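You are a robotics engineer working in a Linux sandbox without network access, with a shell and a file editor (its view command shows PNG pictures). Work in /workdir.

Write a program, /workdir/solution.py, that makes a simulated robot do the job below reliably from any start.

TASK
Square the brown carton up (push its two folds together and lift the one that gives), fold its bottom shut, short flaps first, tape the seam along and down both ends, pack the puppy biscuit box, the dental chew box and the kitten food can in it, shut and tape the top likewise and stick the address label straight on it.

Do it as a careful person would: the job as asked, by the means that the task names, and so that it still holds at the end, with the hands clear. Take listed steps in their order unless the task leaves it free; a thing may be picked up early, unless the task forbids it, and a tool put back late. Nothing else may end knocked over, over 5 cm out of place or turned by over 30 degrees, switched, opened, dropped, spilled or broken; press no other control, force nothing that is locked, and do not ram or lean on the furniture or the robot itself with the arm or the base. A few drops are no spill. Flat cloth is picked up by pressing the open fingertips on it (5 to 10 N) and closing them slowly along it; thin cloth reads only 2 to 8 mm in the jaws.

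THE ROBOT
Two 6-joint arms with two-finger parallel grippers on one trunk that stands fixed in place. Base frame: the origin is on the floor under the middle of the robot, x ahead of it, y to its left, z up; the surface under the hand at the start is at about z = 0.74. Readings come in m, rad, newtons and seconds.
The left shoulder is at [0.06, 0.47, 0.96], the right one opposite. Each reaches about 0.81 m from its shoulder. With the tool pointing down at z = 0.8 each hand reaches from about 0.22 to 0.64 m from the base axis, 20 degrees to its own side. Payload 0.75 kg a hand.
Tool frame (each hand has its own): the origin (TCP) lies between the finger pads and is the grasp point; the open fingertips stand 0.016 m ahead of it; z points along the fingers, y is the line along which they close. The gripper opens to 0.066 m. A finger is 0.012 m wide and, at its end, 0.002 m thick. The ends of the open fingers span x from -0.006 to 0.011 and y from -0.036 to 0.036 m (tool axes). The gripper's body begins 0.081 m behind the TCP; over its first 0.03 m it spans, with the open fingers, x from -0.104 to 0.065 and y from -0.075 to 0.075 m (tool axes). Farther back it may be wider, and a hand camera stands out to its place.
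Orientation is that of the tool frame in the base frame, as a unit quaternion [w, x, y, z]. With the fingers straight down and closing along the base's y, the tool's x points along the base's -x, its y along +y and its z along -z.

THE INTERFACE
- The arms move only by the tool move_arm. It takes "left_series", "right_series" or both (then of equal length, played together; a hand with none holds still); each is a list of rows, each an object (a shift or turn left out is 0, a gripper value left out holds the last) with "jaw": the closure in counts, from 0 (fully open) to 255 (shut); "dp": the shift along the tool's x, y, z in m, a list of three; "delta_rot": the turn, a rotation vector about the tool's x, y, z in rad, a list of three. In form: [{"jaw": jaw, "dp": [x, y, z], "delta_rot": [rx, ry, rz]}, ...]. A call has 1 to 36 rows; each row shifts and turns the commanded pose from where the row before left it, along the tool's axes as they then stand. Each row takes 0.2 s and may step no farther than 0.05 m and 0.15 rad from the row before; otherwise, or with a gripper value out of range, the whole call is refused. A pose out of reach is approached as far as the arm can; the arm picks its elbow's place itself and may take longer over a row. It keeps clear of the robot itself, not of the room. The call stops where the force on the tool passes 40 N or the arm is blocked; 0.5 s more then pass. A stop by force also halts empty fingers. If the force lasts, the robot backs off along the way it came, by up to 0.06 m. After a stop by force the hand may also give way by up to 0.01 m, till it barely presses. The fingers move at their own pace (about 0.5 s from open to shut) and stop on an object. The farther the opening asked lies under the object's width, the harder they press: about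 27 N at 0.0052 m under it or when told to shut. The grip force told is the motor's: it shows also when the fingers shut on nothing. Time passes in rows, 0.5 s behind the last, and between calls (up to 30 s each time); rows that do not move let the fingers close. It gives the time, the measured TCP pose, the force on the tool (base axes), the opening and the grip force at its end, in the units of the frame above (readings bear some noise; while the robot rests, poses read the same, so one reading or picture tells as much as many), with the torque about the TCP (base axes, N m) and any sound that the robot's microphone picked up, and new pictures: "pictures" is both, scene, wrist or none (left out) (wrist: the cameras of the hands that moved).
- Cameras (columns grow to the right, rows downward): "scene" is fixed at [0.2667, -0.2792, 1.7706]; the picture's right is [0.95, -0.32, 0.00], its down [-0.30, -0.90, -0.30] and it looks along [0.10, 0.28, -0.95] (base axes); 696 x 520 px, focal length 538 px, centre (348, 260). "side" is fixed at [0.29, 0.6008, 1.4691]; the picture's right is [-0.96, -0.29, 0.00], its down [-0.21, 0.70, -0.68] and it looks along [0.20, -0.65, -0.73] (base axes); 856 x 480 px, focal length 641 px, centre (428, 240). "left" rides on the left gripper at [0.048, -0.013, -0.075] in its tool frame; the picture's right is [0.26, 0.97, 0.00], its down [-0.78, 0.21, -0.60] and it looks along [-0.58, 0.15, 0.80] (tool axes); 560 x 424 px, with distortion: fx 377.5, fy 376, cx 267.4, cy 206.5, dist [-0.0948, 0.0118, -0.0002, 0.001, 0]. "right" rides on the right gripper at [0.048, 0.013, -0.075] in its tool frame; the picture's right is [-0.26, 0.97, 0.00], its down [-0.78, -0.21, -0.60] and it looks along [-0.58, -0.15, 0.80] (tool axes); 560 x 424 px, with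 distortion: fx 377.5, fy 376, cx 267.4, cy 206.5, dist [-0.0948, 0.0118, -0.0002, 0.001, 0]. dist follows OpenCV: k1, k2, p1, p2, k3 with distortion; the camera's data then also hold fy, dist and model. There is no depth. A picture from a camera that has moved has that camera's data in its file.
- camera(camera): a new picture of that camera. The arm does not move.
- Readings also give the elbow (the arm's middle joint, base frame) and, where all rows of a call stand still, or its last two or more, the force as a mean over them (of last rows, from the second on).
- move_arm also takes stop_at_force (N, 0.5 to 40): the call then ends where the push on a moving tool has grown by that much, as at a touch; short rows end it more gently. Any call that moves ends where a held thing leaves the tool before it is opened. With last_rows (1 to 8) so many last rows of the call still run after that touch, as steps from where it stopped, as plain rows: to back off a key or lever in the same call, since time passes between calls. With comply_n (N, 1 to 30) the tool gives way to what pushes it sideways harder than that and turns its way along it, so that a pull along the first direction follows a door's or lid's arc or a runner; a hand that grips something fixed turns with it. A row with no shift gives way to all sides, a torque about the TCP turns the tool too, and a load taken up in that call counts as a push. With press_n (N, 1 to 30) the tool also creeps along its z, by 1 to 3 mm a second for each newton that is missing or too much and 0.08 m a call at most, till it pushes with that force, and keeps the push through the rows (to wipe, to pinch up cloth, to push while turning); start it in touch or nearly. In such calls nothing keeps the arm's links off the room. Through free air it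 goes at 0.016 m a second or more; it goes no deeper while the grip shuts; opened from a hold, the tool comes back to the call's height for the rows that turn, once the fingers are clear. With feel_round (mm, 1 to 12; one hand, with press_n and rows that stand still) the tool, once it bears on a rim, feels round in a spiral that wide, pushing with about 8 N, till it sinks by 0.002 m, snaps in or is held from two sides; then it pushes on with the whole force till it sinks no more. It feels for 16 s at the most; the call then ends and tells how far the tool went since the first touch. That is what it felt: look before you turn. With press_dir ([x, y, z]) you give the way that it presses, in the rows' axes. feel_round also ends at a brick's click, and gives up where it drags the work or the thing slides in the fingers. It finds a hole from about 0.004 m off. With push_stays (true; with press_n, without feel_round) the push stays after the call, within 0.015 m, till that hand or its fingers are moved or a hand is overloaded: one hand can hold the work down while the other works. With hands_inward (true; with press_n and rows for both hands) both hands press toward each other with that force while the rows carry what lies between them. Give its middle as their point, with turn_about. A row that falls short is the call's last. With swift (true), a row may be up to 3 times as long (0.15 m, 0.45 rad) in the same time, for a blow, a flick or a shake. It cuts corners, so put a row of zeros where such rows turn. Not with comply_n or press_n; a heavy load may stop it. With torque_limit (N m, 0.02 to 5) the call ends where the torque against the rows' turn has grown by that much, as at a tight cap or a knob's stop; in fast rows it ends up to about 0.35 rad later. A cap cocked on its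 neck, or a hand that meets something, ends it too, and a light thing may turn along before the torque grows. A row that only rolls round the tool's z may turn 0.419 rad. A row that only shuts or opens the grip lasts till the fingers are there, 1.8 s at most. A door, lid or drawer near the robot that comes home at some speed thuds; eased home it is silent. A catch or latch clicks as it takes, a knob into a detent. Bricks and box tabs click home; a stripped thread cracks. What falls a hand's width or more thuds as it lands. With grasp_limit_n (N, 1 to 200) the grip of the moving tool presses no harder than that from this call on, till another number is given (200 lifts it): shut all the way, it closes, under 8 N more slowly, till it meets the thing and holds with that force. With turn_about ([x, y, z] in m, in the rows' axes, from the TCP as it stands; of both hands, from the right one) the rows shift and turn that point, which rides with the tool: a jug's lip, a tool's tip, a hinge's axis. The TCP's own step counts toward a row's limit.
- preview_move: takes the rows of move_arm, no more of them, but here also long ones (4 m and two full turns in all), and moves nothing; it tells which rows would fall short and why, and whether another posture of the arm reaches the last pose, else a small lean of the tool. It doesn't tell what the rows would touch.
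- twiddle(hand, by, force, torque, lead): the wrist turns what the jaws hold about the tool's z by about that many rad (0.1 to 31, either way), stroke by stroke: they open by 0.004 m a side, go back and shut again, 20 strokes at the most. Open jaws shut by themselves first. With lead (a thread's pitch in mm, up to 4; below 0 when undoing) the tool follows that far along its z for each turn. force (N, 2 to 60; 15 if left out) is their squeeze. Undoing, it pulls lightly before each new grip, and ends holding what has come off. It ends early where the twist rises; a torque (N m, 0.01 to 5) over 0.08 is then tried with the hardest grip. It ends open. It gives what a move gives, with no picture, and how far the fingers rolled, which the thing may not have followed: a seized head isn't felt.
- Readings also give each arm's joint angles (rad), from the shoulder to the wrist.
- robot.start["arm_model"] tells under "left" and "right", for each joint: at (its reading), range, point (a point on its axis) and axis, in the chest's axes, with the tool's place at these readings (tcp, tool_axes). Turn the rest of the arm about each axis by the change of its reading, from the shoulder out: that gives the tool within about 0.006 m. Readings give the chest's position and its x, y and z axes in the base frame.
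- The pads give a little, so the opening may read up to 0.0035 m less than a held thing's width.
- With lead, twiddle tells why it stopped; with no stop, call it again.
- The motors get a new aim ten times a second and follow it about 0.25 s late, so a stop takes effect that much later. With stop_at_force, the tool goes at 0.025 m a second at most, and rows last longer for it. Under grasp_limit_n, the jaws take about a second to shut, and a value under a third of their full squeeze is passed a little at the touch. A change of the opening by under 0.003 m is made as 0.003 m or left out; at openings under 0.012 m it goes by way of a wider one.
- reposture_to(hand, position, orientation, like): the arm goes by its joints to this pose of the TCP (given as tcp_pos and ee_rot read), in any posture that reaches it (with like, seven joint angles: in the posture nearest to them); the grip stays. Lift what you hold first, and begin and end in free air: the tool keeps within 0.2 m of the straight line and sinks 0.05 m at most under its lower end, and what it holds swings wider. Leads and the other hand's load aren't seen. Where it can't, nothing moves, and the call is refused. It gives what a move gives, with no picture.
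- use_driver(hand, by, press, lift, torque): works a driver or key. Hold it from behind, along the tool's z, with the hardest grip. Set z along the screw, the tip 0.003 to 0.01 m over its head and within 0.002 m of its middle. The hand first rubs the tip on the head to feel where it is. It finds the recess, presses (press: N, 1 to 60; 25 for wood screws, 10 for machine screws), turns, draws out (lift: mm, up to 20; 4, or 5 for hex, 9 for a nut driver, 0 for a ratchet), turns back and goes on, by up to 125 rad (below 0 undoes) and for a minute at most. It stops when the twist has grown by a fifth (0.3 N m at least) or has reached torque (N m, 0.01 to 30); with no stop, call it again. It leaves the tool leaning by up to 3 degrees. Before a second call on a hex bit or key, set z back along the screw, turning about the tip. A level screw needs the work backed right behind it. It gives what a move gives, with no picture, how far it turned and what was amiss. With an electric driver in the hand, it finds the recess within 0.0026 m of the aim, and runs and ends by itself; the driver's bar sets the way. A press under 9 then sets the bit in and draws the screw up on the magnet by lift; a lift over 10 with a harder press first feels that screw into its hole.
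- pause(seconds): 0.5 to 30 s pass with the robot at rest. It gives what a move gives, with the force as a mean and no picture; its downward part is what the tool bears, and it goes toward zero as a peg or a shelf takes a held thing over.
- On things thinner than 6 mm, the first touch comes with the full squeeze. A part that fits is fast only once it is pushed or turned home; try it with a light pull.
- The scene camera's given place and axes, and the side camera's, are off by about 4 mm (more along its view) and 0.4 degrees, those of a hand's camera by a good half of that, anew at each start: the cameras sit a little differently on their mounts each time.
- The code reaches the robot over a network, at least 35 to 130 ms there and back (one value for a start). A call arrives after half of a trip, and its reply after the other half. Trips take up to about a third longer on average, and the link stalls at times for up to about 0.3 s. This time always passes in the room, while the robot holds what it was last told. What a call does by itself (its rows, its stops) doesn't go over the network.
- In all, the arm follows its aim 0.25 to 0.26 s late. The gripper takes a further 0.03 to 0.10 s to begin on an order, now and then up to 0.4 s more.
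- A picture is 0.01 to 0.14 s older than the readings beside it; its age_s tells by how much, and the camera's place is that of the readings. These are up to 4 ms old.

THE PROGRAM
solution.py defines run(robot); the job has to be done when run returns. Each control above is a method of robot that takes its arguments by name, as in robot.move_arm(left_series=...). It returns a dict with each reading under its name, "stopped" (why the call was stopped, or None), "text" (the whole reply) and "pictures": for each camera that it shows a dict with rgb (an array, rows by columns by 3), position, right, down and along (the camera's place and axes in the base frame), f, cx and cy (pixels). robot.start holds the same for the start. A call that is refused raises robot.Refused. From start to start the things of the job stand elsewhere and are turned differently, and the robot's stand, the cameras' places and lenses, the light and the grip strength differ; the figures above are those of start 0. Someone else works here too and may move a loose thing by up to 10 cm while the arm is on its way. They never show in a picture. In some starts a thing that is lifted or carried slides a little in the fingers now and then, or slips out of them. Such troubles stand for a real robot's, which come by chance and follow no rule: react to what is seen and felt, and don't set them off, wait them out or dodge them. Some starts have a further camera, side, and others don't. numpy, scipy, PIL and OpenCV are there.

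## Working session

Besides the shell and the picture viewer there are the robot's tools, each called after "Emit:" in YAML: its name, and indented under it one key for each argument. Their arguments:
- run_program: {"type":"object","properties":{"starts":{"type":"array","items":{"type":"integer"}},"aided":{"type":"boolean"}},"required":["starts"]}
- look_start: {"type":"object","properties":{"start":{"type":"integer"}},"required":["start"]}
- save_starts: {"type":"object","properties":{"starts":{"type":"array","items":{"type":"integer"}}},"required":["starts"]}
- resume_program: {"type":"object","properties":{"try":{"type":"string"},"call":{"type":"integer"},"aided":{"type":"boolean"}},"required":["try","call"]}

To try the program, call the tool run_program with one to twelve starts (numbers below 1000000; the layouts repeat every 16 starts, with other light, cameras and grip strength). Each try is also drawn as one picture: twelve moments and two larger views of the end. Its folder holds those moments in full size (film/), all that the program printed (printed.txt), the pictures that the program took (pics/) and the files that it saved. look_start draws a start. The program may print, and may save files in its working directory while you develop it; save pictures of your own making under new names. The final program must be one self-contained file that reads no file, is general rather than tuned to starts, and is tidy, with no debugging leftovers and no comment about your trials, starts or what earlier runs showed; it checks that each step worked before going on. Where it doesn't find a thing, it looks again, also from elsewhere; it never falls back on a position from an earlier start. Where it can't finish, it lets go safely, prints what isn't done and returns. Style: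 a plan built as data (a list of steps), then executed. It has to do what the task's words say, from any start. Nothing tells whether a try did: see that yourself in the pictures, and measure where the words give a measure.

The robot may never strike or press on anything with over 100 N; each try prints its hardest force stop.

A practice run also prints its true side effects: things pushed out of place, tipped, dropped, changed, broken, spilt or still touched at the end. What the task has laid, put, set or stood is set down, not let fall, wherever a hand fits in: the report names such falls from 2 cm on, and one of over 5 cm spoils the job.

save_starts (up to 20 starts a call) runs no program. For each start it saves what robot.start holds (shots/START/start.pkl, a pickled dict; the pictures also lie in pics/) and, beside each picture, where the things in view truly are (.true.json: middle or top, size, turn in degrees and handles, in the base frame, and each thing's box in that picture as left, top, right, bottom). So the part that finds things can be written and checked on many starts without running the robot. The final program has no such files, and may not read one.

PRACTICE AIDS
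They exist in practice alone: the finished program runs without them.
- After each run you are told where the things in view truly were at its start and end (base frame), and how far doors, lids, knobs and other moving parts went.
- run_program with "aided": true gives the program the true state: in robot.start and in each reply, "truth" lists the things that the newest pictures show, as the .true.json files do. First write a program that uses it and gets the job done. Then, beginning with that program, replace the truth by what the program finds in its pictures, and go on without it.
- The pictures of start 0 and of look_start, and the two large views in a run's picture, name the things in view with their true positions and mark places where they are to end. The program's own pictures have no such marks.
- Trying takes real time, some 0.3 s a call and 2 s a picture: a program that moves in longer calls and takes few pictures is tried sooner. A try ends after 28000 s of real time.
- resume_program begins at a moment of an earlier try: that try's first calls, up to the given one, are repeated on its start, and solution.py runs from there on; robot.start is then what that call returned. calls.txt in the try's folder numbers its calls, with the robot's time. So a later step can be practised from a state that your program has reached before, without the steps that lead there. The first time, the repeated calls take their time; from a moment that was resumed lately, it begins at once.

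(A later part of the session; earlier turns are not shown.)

```bash
cd /workdir && cat src/g_steps.py
```

```text
# ---------------------------------------------------------------- the steps

SHORT, LONG_ONES = (4, 6), (5, 7)
UPRIGHT = tuple((k, ()) for k in range(3, 8))
GENTLE_GRIP = 12
END_VIEWS = ((0.29, 0.13, 0.17), (0.25, 0.17, 0.2), (0.22, 0.2, 0.17), (0.22, 0.1, 0.26), (0.15, 0.25, 0.25))
LYING = dict(x=(0.44, 0.46, 0.42, 0.40, 0.38), y=(-0.11, -0.09, -0.13, -0.07, -0.15, -0.04, -0.17, -0.01), yaw=(90, 85, 95))
ACROSS = dict(x=(0.40, 0.42, 0.38, 0.44, 0.36), y=(-0.15, -0.13, -0.17, -0.11, -0.19, -0.09), yaw=(-90, -80, -100, -70))
ALONG = dict(x=(0.39, 0.37, 0.41), y=(-0.16, -0.18, -0.14, -0.21), yaw=(-15, -26, -4))
ASLANT = dict(x=(0.385, 0.40, 0.37, 0.415), y=(-0.13, -0.115, -0.145, -0.16, -0.1, -0.18), yaw=(-26, -22, -31, -18))


def bring(job, places, *writers):
    """Slide the carton to one of some places, unless the scripts can be done well enough where it is."""
    carton = job.carton
    if carton.stance == "lying":
        mover, bearable = dragging, 12
    else:
        mover, bearable = (sliding, 20) if max(carton.state[k] for k in LONG_ONES) > rad(25) else (shifting, 1.5)
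    choices = {name: values for writer in writers for name, values in getattr(writer, "func", writer).options.items()}

    def scripts(there, writers, **values):
        return [leg for writer in writers
                for leg in writer(there, **{name: values[name] for name in getattr(writer, "func", writer).options})]

    def write(x, y, yaw, **values):
        there = carton.at(x, y, rad(yaw))
        return scripts(carton, [functools.partial(mover, goal=there.frame)], **values) + scripts(there, writers, **values)

    best = None
    for again in (False, True, True):
        here = math.inf
        if min(places["yaw"]) - 10 < deg(carton.state[2]) < max(places["yaw"]) + 10:
            here = job.weigh(functools.partial(scripts, carton, writers), choices, (carton,))[0]
        if here < bearable:
            return
        if best is None:
            best, values = job.weigh(write, {**places, **choices, **mover.options}, (carton,))
        if here < 1.3 * best + bearable:
            return
        goal = spot(values["x"], values["y"], rad(values["yaw"]))
        beyond = again * min(0.7, 0.008 / (gap(carton.frame, goal)[0] + 0.001))
        job.do(mover, carton, goal=between(carton.frame, goal, 1 + beyond))
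        carton.move_to(goal)
        job.look(carton)


def nudge(job, good, hands, **choices):
    """Slide a box or can aside with the first of some hands that has a way to."""
    for hand in hands:
        if job.weigh(functools.partial(nudging, good, hand), {**nudging.options, **choices}, (good,))[0] < 30:
            write = job.approach(good, (hand,), lambda: job.choose(nudging, good, hand=hand, choices=choices))
            job.perform(write()[1:])
            good.state[:2] += write.keywords["far"] * rz(rad(write.keywords["heading"]))[:2, 0]
            job.look(good, (hand,), far=0.3)
            return


def square_up(job):
    carton, bite = job.carton, job.vary(0.008, 0.0065, 0.0095, 0.005)
    if carton.state[3] > rad(130):
        bring(job, LYING, functools.partial(squaring, bite=bite))
        fold = apply(carton.frame, [(LONG / 2, along, 0) for along in np.linspace(-0.05, 0.05, 11)])
        for good in job.goods:
            if Solid(good.parts).distances(fold).min() < 0.045:
                nudge(job, good, LEFT, heading=(90, 120, 60, 150), far=(0.04, 0.03, 0.06))
    write = job.approach(carton, HANDS, lambda: job.choose(squaring, carton, bite=bite))
    flat, barred = carton.state[3] > rad(174), carton.state[3] > rad(110)
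    carton.expect(loose=[(3, (75, 90, 105, 120, 135, 150, 165, 178))])
    job.perform(write()[1:])
    carton.state[:2] -= barred * write.keywords["slide"] * carton.frame[:2, 0]
    carton.state[3] = rad(125 if flat else 90)
    job.look(carton)


def is_square(job):
    return abs(deg(job.carton.state[3]) - 90) < 7


def tumble(job, writer, stance, turn, **angles):
    """Turn the carton on to another side and see how it has come to stand."""
    carton = job.carton
    write = job.choose(writer, carton)
    try:
        job.perform(write())
    finally:
        carton.doubt()
        carton.stance = stance
        carton.move_to(spot(write.keywords["to_x"], write.keywords["to_y"], rad(write.keywords["to_yaw"] + turn)))
        carton.expect(**angles)
    job.look(carton)


def stand_up(job):
    tumble(job, standing_up, "on flaps", -90, skew=180 - deg(job.carton.state[3]), loose=UPRIGHT)


def turn_over(job):
    bring(job, ALONG, turning_over)
    tumble(job, turning_over, "on bottom", 0, flaps=(0, 0, 0, 0), loose=UPRIGHT[1:])


def stands(stance):
    return lambda job: job.carton.stance == stance


def fold_short_flaps(job):
    carton = job.carton
    job.things = [thing for thing in job.things if thing not in job.goods or not carton.surrounds(thing.frame[:3, 3])]
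    bring(job, ACROSS, folding_short_flaps)
    job.do(folding_short_flaps, carton)
    carton.expect(flaps=(78, 0, 78, 0), skew=90, loose=[(3, ()), (5, ()), (7, ()), *[(k, (0, 30, 55)) for k in SHORT]])
    job.look(carton)


def short_flaps_lie(job):
    return all(job.carton.state[k] > rad(62) for k in SHORT)


def measure_grip(job):
    """How the gun, which slips round and along as it is lifted, sits in the right hand: see gun_grip."""
    tool, own, views = job.robot.right.pose, job.gun.own + GUN_PLATE, []
    held, middle = Thing(job.gun.name, own, 0), apply(tool @ inv(gun_grip(*GUN_HANGS)), [0.15, 0, 0.029])
    held.shape, held.spread = lambda state: placed(tool @ inv(gun_grip(*state)), own), vec(3, 0.006, 0.003, 1, 0.002)
    for bearing in (180, 140):
        eyes = [middle + far * rz(job.carton.state[2] + rad(bearing + aside)) @ slant(X, Z, up)
                for far in (0.3, 0.26, 0.36) for aside in (0, -12, 12, -24) for up in (20, 32, 8)]
        job.face(left=(eyes, middle))
        views.append(job.eyes.shoot("left"))
    job.views, others = views, [Solid(job.parts())]
    guesses = itertools.product((38, 44, 50, 56), np.arange(0.01, 0.08, 0.012), (0.016, 0.028), [0], [0])
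    state, _, quality = max((refine(held, vec(*guess), views, others) for guess in guesses), key=lambda found: found[1])
    if quality < 0.4:
        raise Failure("the tape gun does not hang in the hand as it should")
    return state


def sealing(job):
    """The scripts that the carton's place has to allow for, however far the gun slips in the hand."""
    return holding_shut, functools.partial(taping, gun=job.gun, grip=gun_grip(*GUN_SAGS))


def fold_long_flaps(job):
    carton = job.carton
    bring(job, ASLANT, folding_long_flaps, *sealing(job))
    job.do(folding_long_flaps, carton)
    carton.expect(flaps=(87, 50, 87, 50), skew=90, loose=[(k, (10, 30)) for k in LONG_ONES])
    job.look(carton)


def long_flaps_lean(job):
    return all(job.carton.state[k] > rad(42) for k in LONG_ONES)


def put_the_gun_back(job):
    gun = job.gun
    job.do(laying_the_gun_down, gun, place=job.gun_place, along=min(job.robot.right.load.grip[0, 3], 0.056))
    gun.move_to(job.gun_place)
    if not job.find(gun, RIGHT):
        job.look(gun, RIGHT)


def let_the_gun_down(job):
    nearer = job.do(letting_the_gun_down, job.gun, place=job.gun_place)["nearer"]
    job.gun.fall(job.gun_place @ pose(-nearer * X), 0)


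def find_the_gun(job):
    if job.gun.doubts:
        job.look(job.gun, RIGHT, turn=4, far=0.45)


def retrieve_the_gun(job):
    """If the gun has fallen and lies badly, lay it at its place again."""
    gun = job.gun
    for _ in range(3):
        find_the_gun(job)
        far, turned = gap(gun.frame, job.gun_place)
        if far < 0.15 and turned < 0.6 and not gun.flipped:
            return
        job.perform(job.approach(gun, RIGHT, lambda: job.choose(retrieving_the_gun, gun))()[1:])
        let_the_gun_down(job)
    raise Failure("the tape gun does not lie as it should")


def tape(job):
    retrieve_the_gun(job)
    carton, gun, left_at = job.carton, job.gun, job.gun.frame
    bring(job, ASLANT, *sealing(job))
    write = job.approach(gun, RIGHT, lambda: job.choose(taking_the_gun, gun))
    moved = gun.frame @ inv(left_at) @ job.gun_place
    job.gun_place = between(job.gun_place, moved, 0.5 if gap(job.gun_place, moved)[0] < 0.06 else 1)
    job.perform(write()[1:])
    job.do(showing_the_gun, carton, gun)
    job.robot.right.load = Load(gun, grip := gun_grip(*measure_grip(job)))
    try:
        job.do(holding_shut, carton)
        carton.expect(flaps=(90, 90, 90, 90), skew=90)
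        seen_closely = carton.state.copy()
        job.confirm(carton, job.eyes.fixed)
        carton.state = seen_closely
        job.do(taping, carton, gun, grip=grip, firmer=job.vary(0, 1.2, 1.2, 2.4), lane=job.vary(0, -0.006, 0.008, 0))
    except Failure:
        carton.expect(loose=[(k, (52, 90)) for k in LONG_ONES])
        raise
    put_the_gun_back(job)
    K = carton.frame
    job.face(**{hand: (apply(K, [(-side * x, side * y, carton.top + z) for x, y, z in END_VIEWS]),
                       apply(K, [-side * LONG / 2, 0, carton.top - 0.02])) for hand, side in SIDE.items()})
    if not job.find(carton, [*HANDS, *job.eyes.fixed]):
        job.look(carton)


def is_taped(job):
    """Whether the pictures show the tape, which is yellower than the card, all along the seam and on both ends."""
    carton, end = job.carton, LONG / 2 + BOARD
    places = [(x, carton.top, Z) for x in np.linspace(-0.1, 0.1, 5)]
    places += [(side * end, carton.top - down, side * X) for side in (-1, 1) for down in (0.014, 0.026)]
    for x, z, face in places:
        line, found = apply(carton.frame, [(x, y, z) for y in (-0.06, 0.06, -0.005, 0.005)]), []
        for view in job.views:
            px = view.project(line)[None]
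            if sample(view.clear, px).all() and unit(view.T[:3, 3] - line[2]) @ carton.frame[:3, :3] @ face > 0.25:
                _, green, blue = np.log(sample(cv2.blur(view.rgb, (5, 5)), px)[0] + 8.0).T
                found.append(min((green - blue)[2:]) - min((green - blue)[:2]))
        if found and max(found) < 0.15:
            return False
    return True


def get_ready(job, good, hand, writer, *things, **how):
    """Hover over a box or can, which is first slid out if the hand has no room to take it. Returns as Job.approach."""
    cost, _ = job.weigh(functools.partial(writer, good, *things), {**writer.options, **how["choices"]}, (good, *things))
    if cost > job.vary(8, 3, 1):
        nudge(job, good, HANDS if hand == "left" else HANDS[::-1])
    return job.approach(good, (hand,), lambda: job.choose(writer, good, *things, **how))


def pass_over(job, good, choices):
    carton = job.carton
    if skin(carton.parts, 0.05)[:, 1].max() > -0.11:
        place = job.do(making_room, carton)
        carton.move_to(spot(place["x"], place["y"], 0))
        job.look(carton)
    write = get_ready(job, good, "left", passing_over, choices=choices)
    job.perform(write()[1:])
    good.move_to(spot(write.keywords["x"], write.keywords["y"], rad(write.keywords["yaw"])))


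def put_in(job, good, choices):
    """Take a box or can with the right hand and set it in the carton, which is looked at again from above it."""
    carton = job.carton
    job.look(carton, LEFT, far=0.6, steep=40)
    write = get_ready(job, good, "right", packing, carton, room=0.02, choices=choices)
    over = next(k for k, leg in enumerate(write()) if k and "travel" in leg)
    job.perform(write()[1:over + 1])
    job.confirm(carton, [*LEFT, *job.eyes.fixed])
    job.perform(write()[over:])
    good.lift = 2 * BOARD
    good.move_to(carton.frame @ pose([*write.keywords["slot"], 0]))


def pack(job, k):
    good, carton = job.goods[k], job.carton
    job.look(good, LEFT, far=0.3)
    if is_packed(job, k):
        return
    turns = dict(turn=TURNS[:2] if good.period else TURNS)
    astray = any(is_packed(job, n) and np.linalg.norm(apply(carton.frame, [*other.slot, 0])[:2] - other.state[:2]) > 0.025
                 for n, other in enumerate(job.goods))
    try:
        if solve("right", good.frame @ good_grip(good, 0, 0) @ pose(-0.06 * Z))[0][2] < 0.7:
            pass_over(job, good, turns)
        put_in(job, good, turns if astray else dict(turns, slot=(good.slot,)))
    except Failure:
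        good.fall(good.frame, good.lift)
        raise
    job.look(good, RIGHT, far=0.33, steep=80)
    job.look(carton)


def is_packed(job, k):
    return job.carton.surrounds(job.goods[k].frame[:3, 3])


def take_label(job):
    carton, label = job.carton, job.label
    job.robot.left.load = Load()
    bring(job, ASLANT, smoothing)
    job.look(label, LEFT, far=0.25, steep=65)
    write = job.approach(label, LEFT, lambda: job.choose(labelling, label, carton, deeper=job.vary(0, 0.007, 0.012, -0.005)))
    job.laying = lambda: write()[-3:]
    job.perform(write()[1:-2])


def label_is_off(job):
    """Whether the hand has gone off with the label, and the feeder shows none."""
    points = skin(job.label.parts[:1], 0.01)[None]
    views = [job.eyes.shoot(camera) for camera in job.eyes.fixed]
    return bool(job.robot.left.load.thing) and showing(views, "white", points)[0] < 0.2


def stick_label(job):
    carton = job.carton
    job.stuck = None
    if job.robot.left.opening == SHUT:
        job.look(carton, RIGHT, far=0.45)
        job.perform(job.laying())
    job.do(smoothing, carton)
    job.look(carton)
    stuck = Thing(job.label.name, job.label.own[:1], math.pi)
    stuck.state, stuck.lift = vec(0, 0, 0), carton.top - FEEDER_HEIGHT
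    stuck.move_to(carton.frame @ pose(LABEL_LANE * Y))
    job.look(stuck, far=0.33, steep=60)
    job.stuck = inv(carton.frame) @ stuck.frame


def label_is_straight(job):
    return job.stuck is not None and abs(job.stuck[1, 0]) < 0.1 and abs(job.stuck[1, 3]) < WIDE / 2 - 0.025


Step = namedtuple("Step", "what act done tries grip", defaults=[FULL_GRIP])
SHUTTING = [Step("fold the short flaps of the {}", fold_short_flaps, short_flaps_lie, 3),
            Step("fold the long flaps of the {}", fold_long_flaps, long_flaps_lean, 3),
            Step("tape the {}", tape, is_taped, 4)]
PLAN = [Step("find the things", Job.survey, lambda job: all(thing.parts for thing in job.things), 1),
        Step("square the carton up", square_up, is_square, 8),
        Step("stand the carton up", stand_up, stands("on flaps"), 2),
        *[step._replace(what=step.what.format("bottom")) for step in SHUTTING],
        Step("turn the carton over", turn_over, stands("on bottom"), 2),
        *[Step(f"pack the {name}", functools.partial(pack, k=k), functools.partial(is_packed, k=k), 8, GENTLE_GRIP)
          for k, name in enumerate(("puppy biscuit box", "dental chew box", "kitten food can"))],
        *[step._replace(what=step.what.format("top")) for step in SHUTTING],
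        Step("take the address label", take_label, label_is_off, 4),
        Step("stick the label on", stick_label, label_is_straight, 3)]


def recover(job):
    """Get clear, put back what the hands carry and see where the carton is."""
    if job.robot.right.load.thing is job.gun:
        job.robot.right.load = dangling(job.gun)
    job.back_off()
    job.find(job.carton, job.eyes.fixed)
    for hand, arm in job.robot.arm.items():
        thing = arm.load.thing
        if thing is job.gun:
            let_the_gun_down(job)
        elif thing in job.goods:
            job.perform(standing_on_table(thing, hand, arm.load.grip, thing.frame))
    attempt(find_the_gun, job, "find the tape gun")
    job.look(job.carton)


def let_go(job):
    """Lower what a hand still carries on to whatever is under it, open the hand and lift it."""
    for hand, arm in job.robot.arm.items():
        if arm.load.thing:
            arm.stay()
            while arm.miss[2] < 0.012 and solve(hand, shifted(arm.goal, -0.01 * Z))[1] > 0:
                if not job.robot.move({hand: -0.01 * Z, "speed": 0.005}, may_stop=True):
                    break
            arm.load = Load()
            job.robot.move(dict(jaws={hand: OPEN}, dwell=4), may_stop=True)
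    job.back_off()


def attempt(action, job, what):
    """Run an action. Returns whether it went without trouble."""
    try:
        action(job)
        return True
    except Failure as failure:
        print(f"Trouble, trying to {what}: {failure}.")
        return False


def carry_out(job, step):
    """Do a step until it shows as done. Returns whether it does."""
    job.robot.grip_limit = step.grip
    for retries in range(step.tries):
        job.retries = retries
        if not (attempt(step.act, job, step.what) or any(attempt(recover, job, "recover") for _ in range(3))):
            break
        if step.done(job):
            return True
    return False


def run(robot):
    job = Job(robot)
    for k, step in enumerate(PLAN):
        if not carry_out(job, step):
            attempt(let_go, job, "let go")
            print("Not done: " + "; ".join(rest.what for rest in PLAN[k:]) + ".")
            return
    print("The carton is packed, taped and labelled.")
```

```bash
cd /workdir && sed -n 1,200p src/f_scripts.py
```

```text
# ---------------------------------------------------------------- the scripts

LEFT, RIGHT, NO_PUSH = ("left",), ("right",), np.zeros(3)
GUN_HANGS, GUN_SAGS, HANDLE_WIDTH = (45, 0.056, 0.017), (50, 0.046, 0.013), 0.022
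LABEL_BITE, LABEL_LANE = 0.012, 0.042


def holds(hand, width, name):
    """A check that the jaws have something of that width between them."""
    def check(robot):
        if not width - 0.007 < robot.arm[hand].width < width + 0.004:
            raise Failure(f"the {hand} hand has no proper hold of the {name}")
    return check


holds_the_gun = holds("right", HANDLE_WIDTH, "tape gun")


def arrived(hands, within, what):
    """A check that hands got to their goals."""
    def check(robot):
        if any(np.linalg.norm(robot.arm[hand].miss) > within for hand in hands):
            raise Failure(f"something is in the way of {what}")
    return check


@options(along=(0, 0.02, -0.02, 0.035, -0.035), left_tilt=(0, 15, 30, 42, -15), right_tilt=(0, 15, -15, 25), left_roll=(1, -1),
         right_roll=(1, -1), slide=(0, 0.03, 0.05, 0.07, 0.09, 0.12, 0.14))
def squaring(carton, bite, along, left_tilt, right_tilt, left_roll, right_roll, slide):
    """Push the lying carton's folds together and lift the right one, while the left fingertips bar the other.

    A flat carton is taken by its fold's edge, at the height bite, and left half open. An open one is taken between
    the fingers and bent far past square, as it springs back; if it is nearly square, it needs no bar.
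    """
    F, now = carton.frame, 180 - math.degrees(carton.state[3])
    ahead, lean, flat, barred = F[:3, 0], 22, now < 6, now < 70
    now, fork = (2, 0.024) if flat else (now, 0.04)

    def slid(angle):
        return -barred * np.interp(angle, (max(now, 30), max(now + 8, 72)), (0, slide))

    def left(angle, out=0.0, up=0.0):
        z = rx(-rad(left_tilt)) @ slant(-Z, -X, np.interp(angle, (45, 90), (25, 44)))
        return F @ tip([LONG / 2 + 0.001 + slid(angle) + out, along, 0.002 + up],
                       aim(z, x=left_roll * np.cross(Z, z)))

    def right(angle, out=0.0, up=0.0):
        point = vec(slid(angle) - LONG / 2 - out, along, 2 * BOARD + up) + WIDE * slant(-X, Z, angle)
        if flat:
            point[2] -= 0.014 - bite
        else:
            point += fork * math.sin(rad(lean)) * vec(math.tan(rad(min(90 - angle, lean))), 0, -1) - BOARD * X
        R = rx(-rad(right_tilt)) @ aim(slant(-Z, X, lean), y=right_roll * X)
        return F @ tip(point + right_roll * fork / 2 * R[:, 1], R)

    def both(angle, out=0.0, up=0.0, **more):
        return dict(dict(left=left(angle, out, up)) if barred else {}, right=right(angle, out, up), **more)

    def squeezing(angle, force=None, **more):
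        across = (force or np.interp(angle, (2, 8, 20, 40, 70), (20, 22, 12, 5, 3))) * ahead
        down = np.interp(angle, (30, 45, 80, 92), (0, 1.5, 2, 5))
        return both(angle, push=dict(left=-barred * across, right=across - down * Z),
                    speed=0.005 if angle < 35 else 0.008, **more)

    def caught(robot):
        nearer.append((robot.right.miss - robot.left.miss) @ ahead)
        if nearer[-1] > 0.018:
            raise Failure("a fingertip slipped off the carton's fold")

    def opened(robot):
        if (robot.right.miss - robot.left.miss) @ ahead < nearer[-1] - 0.008:
            raise Failure("the carton tilts and does not open")

    loose, nearer = dict.fromkeys(HANDS, NO_PUSH), []
    holding = dict(check=caught, otherwise=[dict(left=0.008 * Z, right=0.008 * Z, push=loose), dict(dwell=2)])
    script = [both(now, 0.013, 0.08, travel=True, jaws=dict(left=OPEN, right=OPEN)),
              both(now, 0.013, 0.06, jaws=dict(left=SHUT, right=fork), dwell=2),
              both(now, 0.013, 0.02, speed=0.012, feel=HANDS)]
    if barred:
        touching = dict(left=left(now, 0.013, -0.001), push=dict(left=-3 * Z), speed=0.005)
        if flat:
            corner = 0.001 + 0.01 * math.sin(rad(abs(right_tilt)))
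            touching.update(right=right(now, 0.03, corner - bite), push=dict.fromkeys(HANDS, -3 * Z))
        script += [dict(touching, feel=HANDS), dict(dwell=1, feel=HANDS),
                   both(now, 0.012, push=loose, speed=0.004)]
    script += [both(now, 0.001, speed=0.004), squeezing(now, 8 if flat else None, dwell=1, **holding)]
    if flat:
        letting_down = [both(2, push=dict(left=-5 * ahead, right=5 * ahead), speed=0.008),
                        both(2, 0.012, 0.002, push=loose, speed=0.005)]
        return script + [
            squeezing(2, **holding), squeezing(8, **holding), *map(squeezing, (14, 20)),
            squeezing(30, check=opened, otherwise=letting_down), holding,
            *map(squeezing, (40, 50, 60, 72)), squeezing(85, dwell=35),
            dict(jaws=dict(right=fork + 0.006), dwell=2, may_stop=True),
            dict(right=[shifted(right(angle), (slid(85) - slid(angle)) * ahead) for angle in (72, 60, 48)],
                 push=loose, speed=0.005),
            dict(left=0.01 * ahead + 0.06 * Z, right=0.05 * Z - 0.03 * ahead, speed=0.012,
                 sweep=skin(carton.shape(np.where(np.arange(8) == 3, rad(156), carton.state)), 0.05) + slid(85) * ahead)]
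    return script + [
        *[squeezing(angle) for angle in (14, 20, 30, 40, 50, 60, 72, 82, 92) if angle > now],
        dict(right=right(97), push=dict(left=NO_PUSH, right=1.5 * ahead - 7 * Z), speed=0.008),
        dict(left=[left(92) @ pose(-0.04 * Z), left(92, up=0.1) @ pose(-0.14 * Z)]) if barred else {},
        dict(right=[right(angle) for angle in (105, 115, 124, 131)], push=dict(right=ahead - 6 * Z), speed=0.008,
             dwell=45),
        dict(right=[right(angle) for angle in (122, 110, 98, 88)], push=dict(right=NO_PUSH), speed=0.006),
        dict(right=right(84, 0.01, 0.06), speed=0.015)]


@options(left_along=(0, 0.04, -0.04, 0.08), right_along=(0, 0.04, -0.04), left_lean=(20, 30, 40), left_swivel=(0, 25, 50),
         left_drag_roll=(1, -1), right_drag_roll=(1, -1), apart=(0.2, 0.15))
def dragging(carton, goal, left_along, right_along, left_lean, left_swivel, left_drag_roll, right_drag_roll, apart):
    """Press the lying carton flat with both hands and slide it to a goal frame."""
    z = rz(rad(left_swivel)) @ slant(-Z, -X, left_lean)
    grips = dict(left=tip([0.09, left_along, 0.011], aim(z, x=left_drag_roll * np.cross(Z, z))),
                 right=tip([0.09 - apart, right_along, 0.014], aim(slant(-Z, X, 10), x=right_drag_roll * Y)))
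    own, height = apply(inv(carton.frame), skin(carton.parts, 0.05)), WIDE * math.sin(carton.state[3])

    ways = {hand: unit(((goal - carton.frame) @ grips[hand])[:3, 3] + 0.004 * Z) for hand in HANDS}

    def both(done, up=0.0, force=0.0, pull=0.0, **more):
        T = shifted(between(carton.frame, goal, done), up * Z)
        return dict({hand: T @ grips[hand] for hand in HANDS}, speed=0.008,
                    push={hand: pull * ways[hand] - force * Z for hand in HANDS}, **more)

    return [both(0, height + 0.05, travel=True, jaws=dict.fromkeys(HANDS, SHUT)), both(0, height + 0.012, feel=HANDS),
            both(0, force=6, dwell=1, feel=HANDS),
            *[both(done, 0, 6, 3, turn=0.04, sweep=apply(between(carton.frame, goal, done), own)) for done in (0.5, 1)],
            both(1, 0, 6, dwell=1), both(1, 0.012), both(1, height + 0.05)]


def tumbling(carton, start, half, angle, end, squeeze, roll, left_roll, left_tilts, right_tilts):
    """Squeeze the carton between the hands and turn it about the line between them, no higher than it needs.

    The open right hand drives, the shut left one is a pivot. Fingertips slip if they are tilted much, so a hand takes
    its second tilt only close over the table. start is the frame midway between the hands and end that of the
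    carton's middle when it is set down, both with y to the left.
    """
    middle = apply(inv(start), carton.body(carton.state)[:3, 3])
    end = end @ pose(-ry(angle) @ middle - 0.002 * Z)
    own, shares = apply(inv(start), skin(carton.parts, 0.05)), np.linspace(0, 1, round(abs(angle) / 0.26) + 1)
    depths = [-(own @ ry(angle * done)[2]).min() for done in shares]

    def midway(done, z=None):
        M = between(start, end, done)
        return M if z is None else shifted(M, (z - M[2, 3]) * Z)

    def hands(done, z=None, out=0.0):
        M, turned = midway(done, z), rad(roll) + angle * done
        left, right = (np.interp(TABLE - M[2, 3], (-0.1, -0.065), tilts) for tilts in (left_tilts, right_tilts))
        pivot = aim(slant(-Y, -Z, left), x=-Z) @ rz(rad(left_roll))
        return dict(left=M @ tip((half + out) * Y + 0.005 * pivot[:, 0], pivot),
                    right=M @ tip(-(half + out) * Y, ry(turned) @ aim(Y, x=-Z) @ ry(rad(right) * math.cos(turned))))

    def carrying(done, z=None):
        across = midway(done)[:3, 1]

        def held(robot):
            if (robot.right.miss - robot.left.miss) @ across > 0.016:
                raise Failure("the carton is not between the hands")

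        return dict(hands(done, z), push=dict(left=-squeeze * across, right=squeeze * across), speed=0.012, turn=0.12,
                    sweep=apply(midway(done, z) @ pose(R=ry(angle * done)), own), check=held)

    return [dict(hands(0, start[2, 3] + 0.08, 0.04), travel=True, jaws=dict(left=SHUT, right=0.06)),
            dict(hands(0, out=0.015), feel=HANDS),
            dict(hands(0), speed=0.005),
            dict(push=carrying(0)["push"], dwell=1, feel=HANDS),
            *[carrying(done, TABLE + 0.022 + max(depths[k:])) for k, done in enumerate(shares)],
            dict(carrying(1), speed=0.008, dwell=1),
            dict(hands(1, out=0.02), push=dict(left=NO_PUSH, right=NO_PUSH), speed=0.008, may_stop=True),
            dict(hands(1, end[2, 3] + 0.1, 0.04))]


@options(to_x=(0.40, 0.42, 0.38, 0.44, 0.36), to_y=(-0.16, -0.14, -0.18, -0.12, -0.2, -0.1, -0.23), to_yaw=(0, -10, 10),
         roll=(90, -90, 60, -60), above=(0.015, 0.025, 0.035, 0.045), left_tilt=(10, 14), right_tilt=(0, 8, 14),
         left_roll=(0, 40, -40))
def standing_up(carton, to_x, to_y, to_yaw, roll, above, left_tilt, right_tilt, left_roll):
    """Stand the lying tube on its top flaps. The right fingers, one over the other, keep it from folding."""
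    start = pose(carton.body(carton.state)[:3, 3] + above * Z, rz(carton.state[2] - math.pi / 2))
    end = shifted(spot(to_x, to_y, rad(to_yaw)), (FLAP + LONG_HINGE) * Z)
    return tumbling(carton, start, LONG / 2 + BOARD, math.pi / 2, end, 7, roll, left_roll, [left_tilt] * 2,
                    [right_tilt] * 2)


@options(to_x=(0.40, 0.42, 0.38, 0.44, 0.36), to_y=(-0.25, -0.22, -0.19, -0.16, -0.13), to_yaw=(0, -10, 10, -20, 20),
         way=((1, 14), (-1, -14), (1, -166), (-1, 166)), left_roll=(0, 40, -40),
         left_tilts=tuple(itertools.product((10, 14), (14, 22, 30))), right_tilts=tuple(itertools.product((8, 14), (14, 22))))
def turning_over(carton, to_x, to_y, to_yaw, way, left_roll, left_tilts, right_tilts):
    """Turn the carton end over end on to its taped bottom."""
    start = shifted(carton.frame, (carton.middle - 0.016) * Z)
    end = shifted(spot(to_x, to_y, rad(to_yaw)), (LONG_HINGE + BOARD / 2) * Z)
    return tumbling(carton, start, WIDE / 2 + BOARD, way[0] * math.pi, end, 10, way[1], left_roll, left_tilts, right_tilts)


@options(slide_roll=(1, -1), slide_lean=(10, 25, 40, -10), slide_at=(0, -0.03, 0.03))
def sliding(carton, goal, slide_roll, slide_lean, slide_at):
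    """Press the long flaps shut with the open right hand and slide the carton to a goal frame."""
    own, way = apply(inv(carton.frame), skin(carton.parts, 0.05)), unit((goal - carton.frame)[:3, 3] + 0.004 * Z)
```

```bash
cd /workdir && grep -n "biscuit\|see\[" runs/149_start400/log.txt | head -50 | cut -c1-220
```

```text
2:  see[30] brown carton q0.69/1 [462,-114] [90,178,0,0,0,0] err[2,-1,0] 0.1 | C[460,-113,742] y-90 t0 wall=2.0 
3:  see[30] tape gun q0.81/4 [383,-543] 4 err[1,-2] -1.2 z0.769 t0
4:  see[30] address labe q0.62/3 [579,145] -0 err[4,-2] -0.3 z0.815 t0
5:  see[30] puppy biscui q0.45/4 [351,338] 81 err[-94,201] -12.7 z0.759 t0
6:  see[30] dental chew  q0.85/2 [317,190] -112 err[1,-2] -0.5 z0.756 t0
7:  see[30] kitten food  q0.81/4 [371,92] 0 err[2,-3] -2.0 z0.759 t0
11:  see[33] brown carton q0.67/1 [463,-114] [90,178,0,0,0,0] err[3,-1,0] 0.3 | C[460,-113,742] y-90 t0 wall=2.0 
22:  see[49] brown carton q0.74/1 [465,-185] [91,149,0,0,0,0] err[3,-1,1] 0.4 | C[462,-184,742] y-89 t0 wall=30 
26:  see[52] brown carton q0.49/5 [460,-182] [91,151,0,0,0,0] err[-2,1,-2] -0.0 | C[462,-184,742] y-89 t0 wall=30 
32:  see[65] brown carton q0.75/1 [464,-189] [90,90,0,0,0,0] err[3,0,0] -0.1 | C[461,-188,742] y-90 t0 wall=90 
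47:  see[83] brown carton q0.71/5 [401,-159] [-89,89,0,-2,1,0] err[3,0,1] -0.0 | C[311,-160,876] y-89 t90 wall=90 
53:  see[92] brown carton q0.74/1 [400,-160] [-89,91,81,0,81,0] err[3,-2,1] -0.4 | C[310,-160,876] y-89 t90 wall=90 lb=81 rb=81 
61:  see[102] brown carton q0.65/1 [387,-136] [-26,87,81,2,83,3] err[2,-2,1] -0.0 | C[344,-211,876] y-26 t90 wall=88 lb=81 rb=81 
74:  see[122] brown carton q0.64/1 [380,-135] [-26,90,87,51,87,49] err[0,3,1] -0.2 | C[339,-214,876] y-26 t90 wall=88 bb=51 fb=50 lb=89 rb=89 
78:  see[124] tape gun q0.77/1 [380,-543] 4 err[-2,-2] -1.4 z0.769 t0
90:  see[143] brown carton q0.76/1 [378,-138] [-26,90,90,90,90,90] err[-1,-1,1] -0.2 | C[338,-214,876] y-26 t90 wall=88 bb=90 fb=90 lb=90 rb=90 
113:  see[171] tape gun q0.76/1 [380,-549] 7 err[-2,-3] -0.7 z0.769 t0
114:  see[176] brown carton q0.65/1 [377,-134] [-26,90,90,90,90,90] err[-1,-2,1] -0.6 | C[338,-209,876] y-25 t90 wall=88 bb=90 fb=90 lb=90 rb=90 
136:  see[200] brown carton q0.76/4 [413,-219] [12,90,-3,1,1,0] err[1,1,1] 0.8 | C[433,-305,792] y-169 t90 wall=88 bb=90 fb=90 rb=90 
137:STEP 7 pack the puppy biscuit box [200] t=493.3
138:  see[204] puppy biscui q0.46/5 [392,496] 108 err[-53,359] 14.1 z0.759 t0
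144:  see[214] brown carton q0.74/1 [421,-238] [2,90,-3,0,-1,1] err[2,-2,1] 0.6 | C[423,-323,792] y-179 t90 wall=88 bb=90 fb=90 rb=90 
147:  see[216] puppy biscui q0.40/3 NOT FOUND C[423,-323,792] y-179 t90 
148:  see[220] puppy biscui q0.51/3 [366,485] 123 err[-79,348] 28.5 z0.759 t0
150:  see[222] puppy biscui q0.44/4 NOT FOUND C[423,-323,792] y-179 t90 
151:  see[226] puppy biscui q0.53/3 [356,480] 122 err[-89,343] 27.8 z0.759 t0
153:  see[228] puppy biscui q0.43/4 NOT FOUND C[423,-323,792] y-179 t90 wall=88 
154:  see[232] puppy biscui q0.54/3 [355,481] 122 err[-90,344] 27.8 z0.759 t0
156:  see[234] puppy biscui q0.36/4 NOT FOUND C[423,-323,792] y-179 t90 wall=88 
157:  see[238] puppy biscui q0.51/3 [343,480] 131 err[-102,343] 37.1 z0.759 t0
158:Trouble, trying to pack the puppy biscuit box: the puppy biscuit box is never where it was seen.
162:  see[243] brown carton q0.83/1 [421,-240] [1,90,-2,0,-1,2] err[1,-5,1] 0.2 | C[423,-323,792] y-179 t90 wall=88 rb=90 
163:  see[248] brown carton q0.75/1 [421,-238] [2,90,-4,-1,-1,0] err[2,-2,1] 0.6 | C[423,-323,792] y-179 t90 wall=88 bb=90 fb=90 rb=90 
165:  see[252] puppy biscui q0.48/7 [363,484] 115 err[-82,347] 20.8 z0.759 t0
168:  see[254] puppy biscui q0.40/3 NOT FOUND C[423,-323,792] y-179 t90 
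169:  see[258] puppy biscui q0.52/4 [356,482] 120 err[-89,345] 25.6 z0.759 t0
171:  see[260] puppy biscui q0.43/4 NOT FOUND C[423,-323,792] y-179 t90 wall=88 
172:  see[264] puppy biscui q0.49/3 [360,497] 119 err[-85,360] 24.7 z0.759 t0
174:  see[266] puppy biscui q0.37/4 NOT FOUND C[423,-323,792] y-179 t90 
175:  see[270] puppy biscui q0.53/4 [369,500] 122 err[-76,363] 28.2 z0.759 t0
177:  see[272] puppy biscui q0.40/4 NOT FOUND C[423,-323,792] y-179 t90 
178:  see[276] puppy biscui q0.51/4 [369,501] 121 err[-76,364] 27.3 z0.759 t0
179:Trouble, trying to pack the puppy biscuit box: the puppy biscuit box is never where it was seen.
183:  see[281] brown carton q0.82/1 [421,-240] [1,90,-2,0,0,1] err[1,-4,1] -0.0 | C[423,-323,792] y-179 t90 wall=88 rb=90 
184:  see[286] brown carton q0.74/1 [422,-238] [2,90,-3,-1,-2,0] err[3,-2,1] 0.5 | C[423,-323,792] y-179 t90 wall=88 bb=90 fb=90 rb=90 
186:  see[290] puppy biscui q0.48/11 [347,481] 129 err[-98,344] 34.8 z0.759 t0
189:  see[292] puppy biscui q0.43/4 NOT FOUND C[423,-323,792] y-179 t90 wall=88 
190:  see[296] puppy biscui q0.50/4 [369,480] 155 err[-76,343] -28.7 z0.759 t0
192:  see[298] puppy biscui q0.39/3 NOT FOUND C[423,-323,792] y-179 t90 
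193:  see[302] puppy biscui q0.51/4 [369,500] 125 err[-76,363] 31.2 z0.759 t0
```

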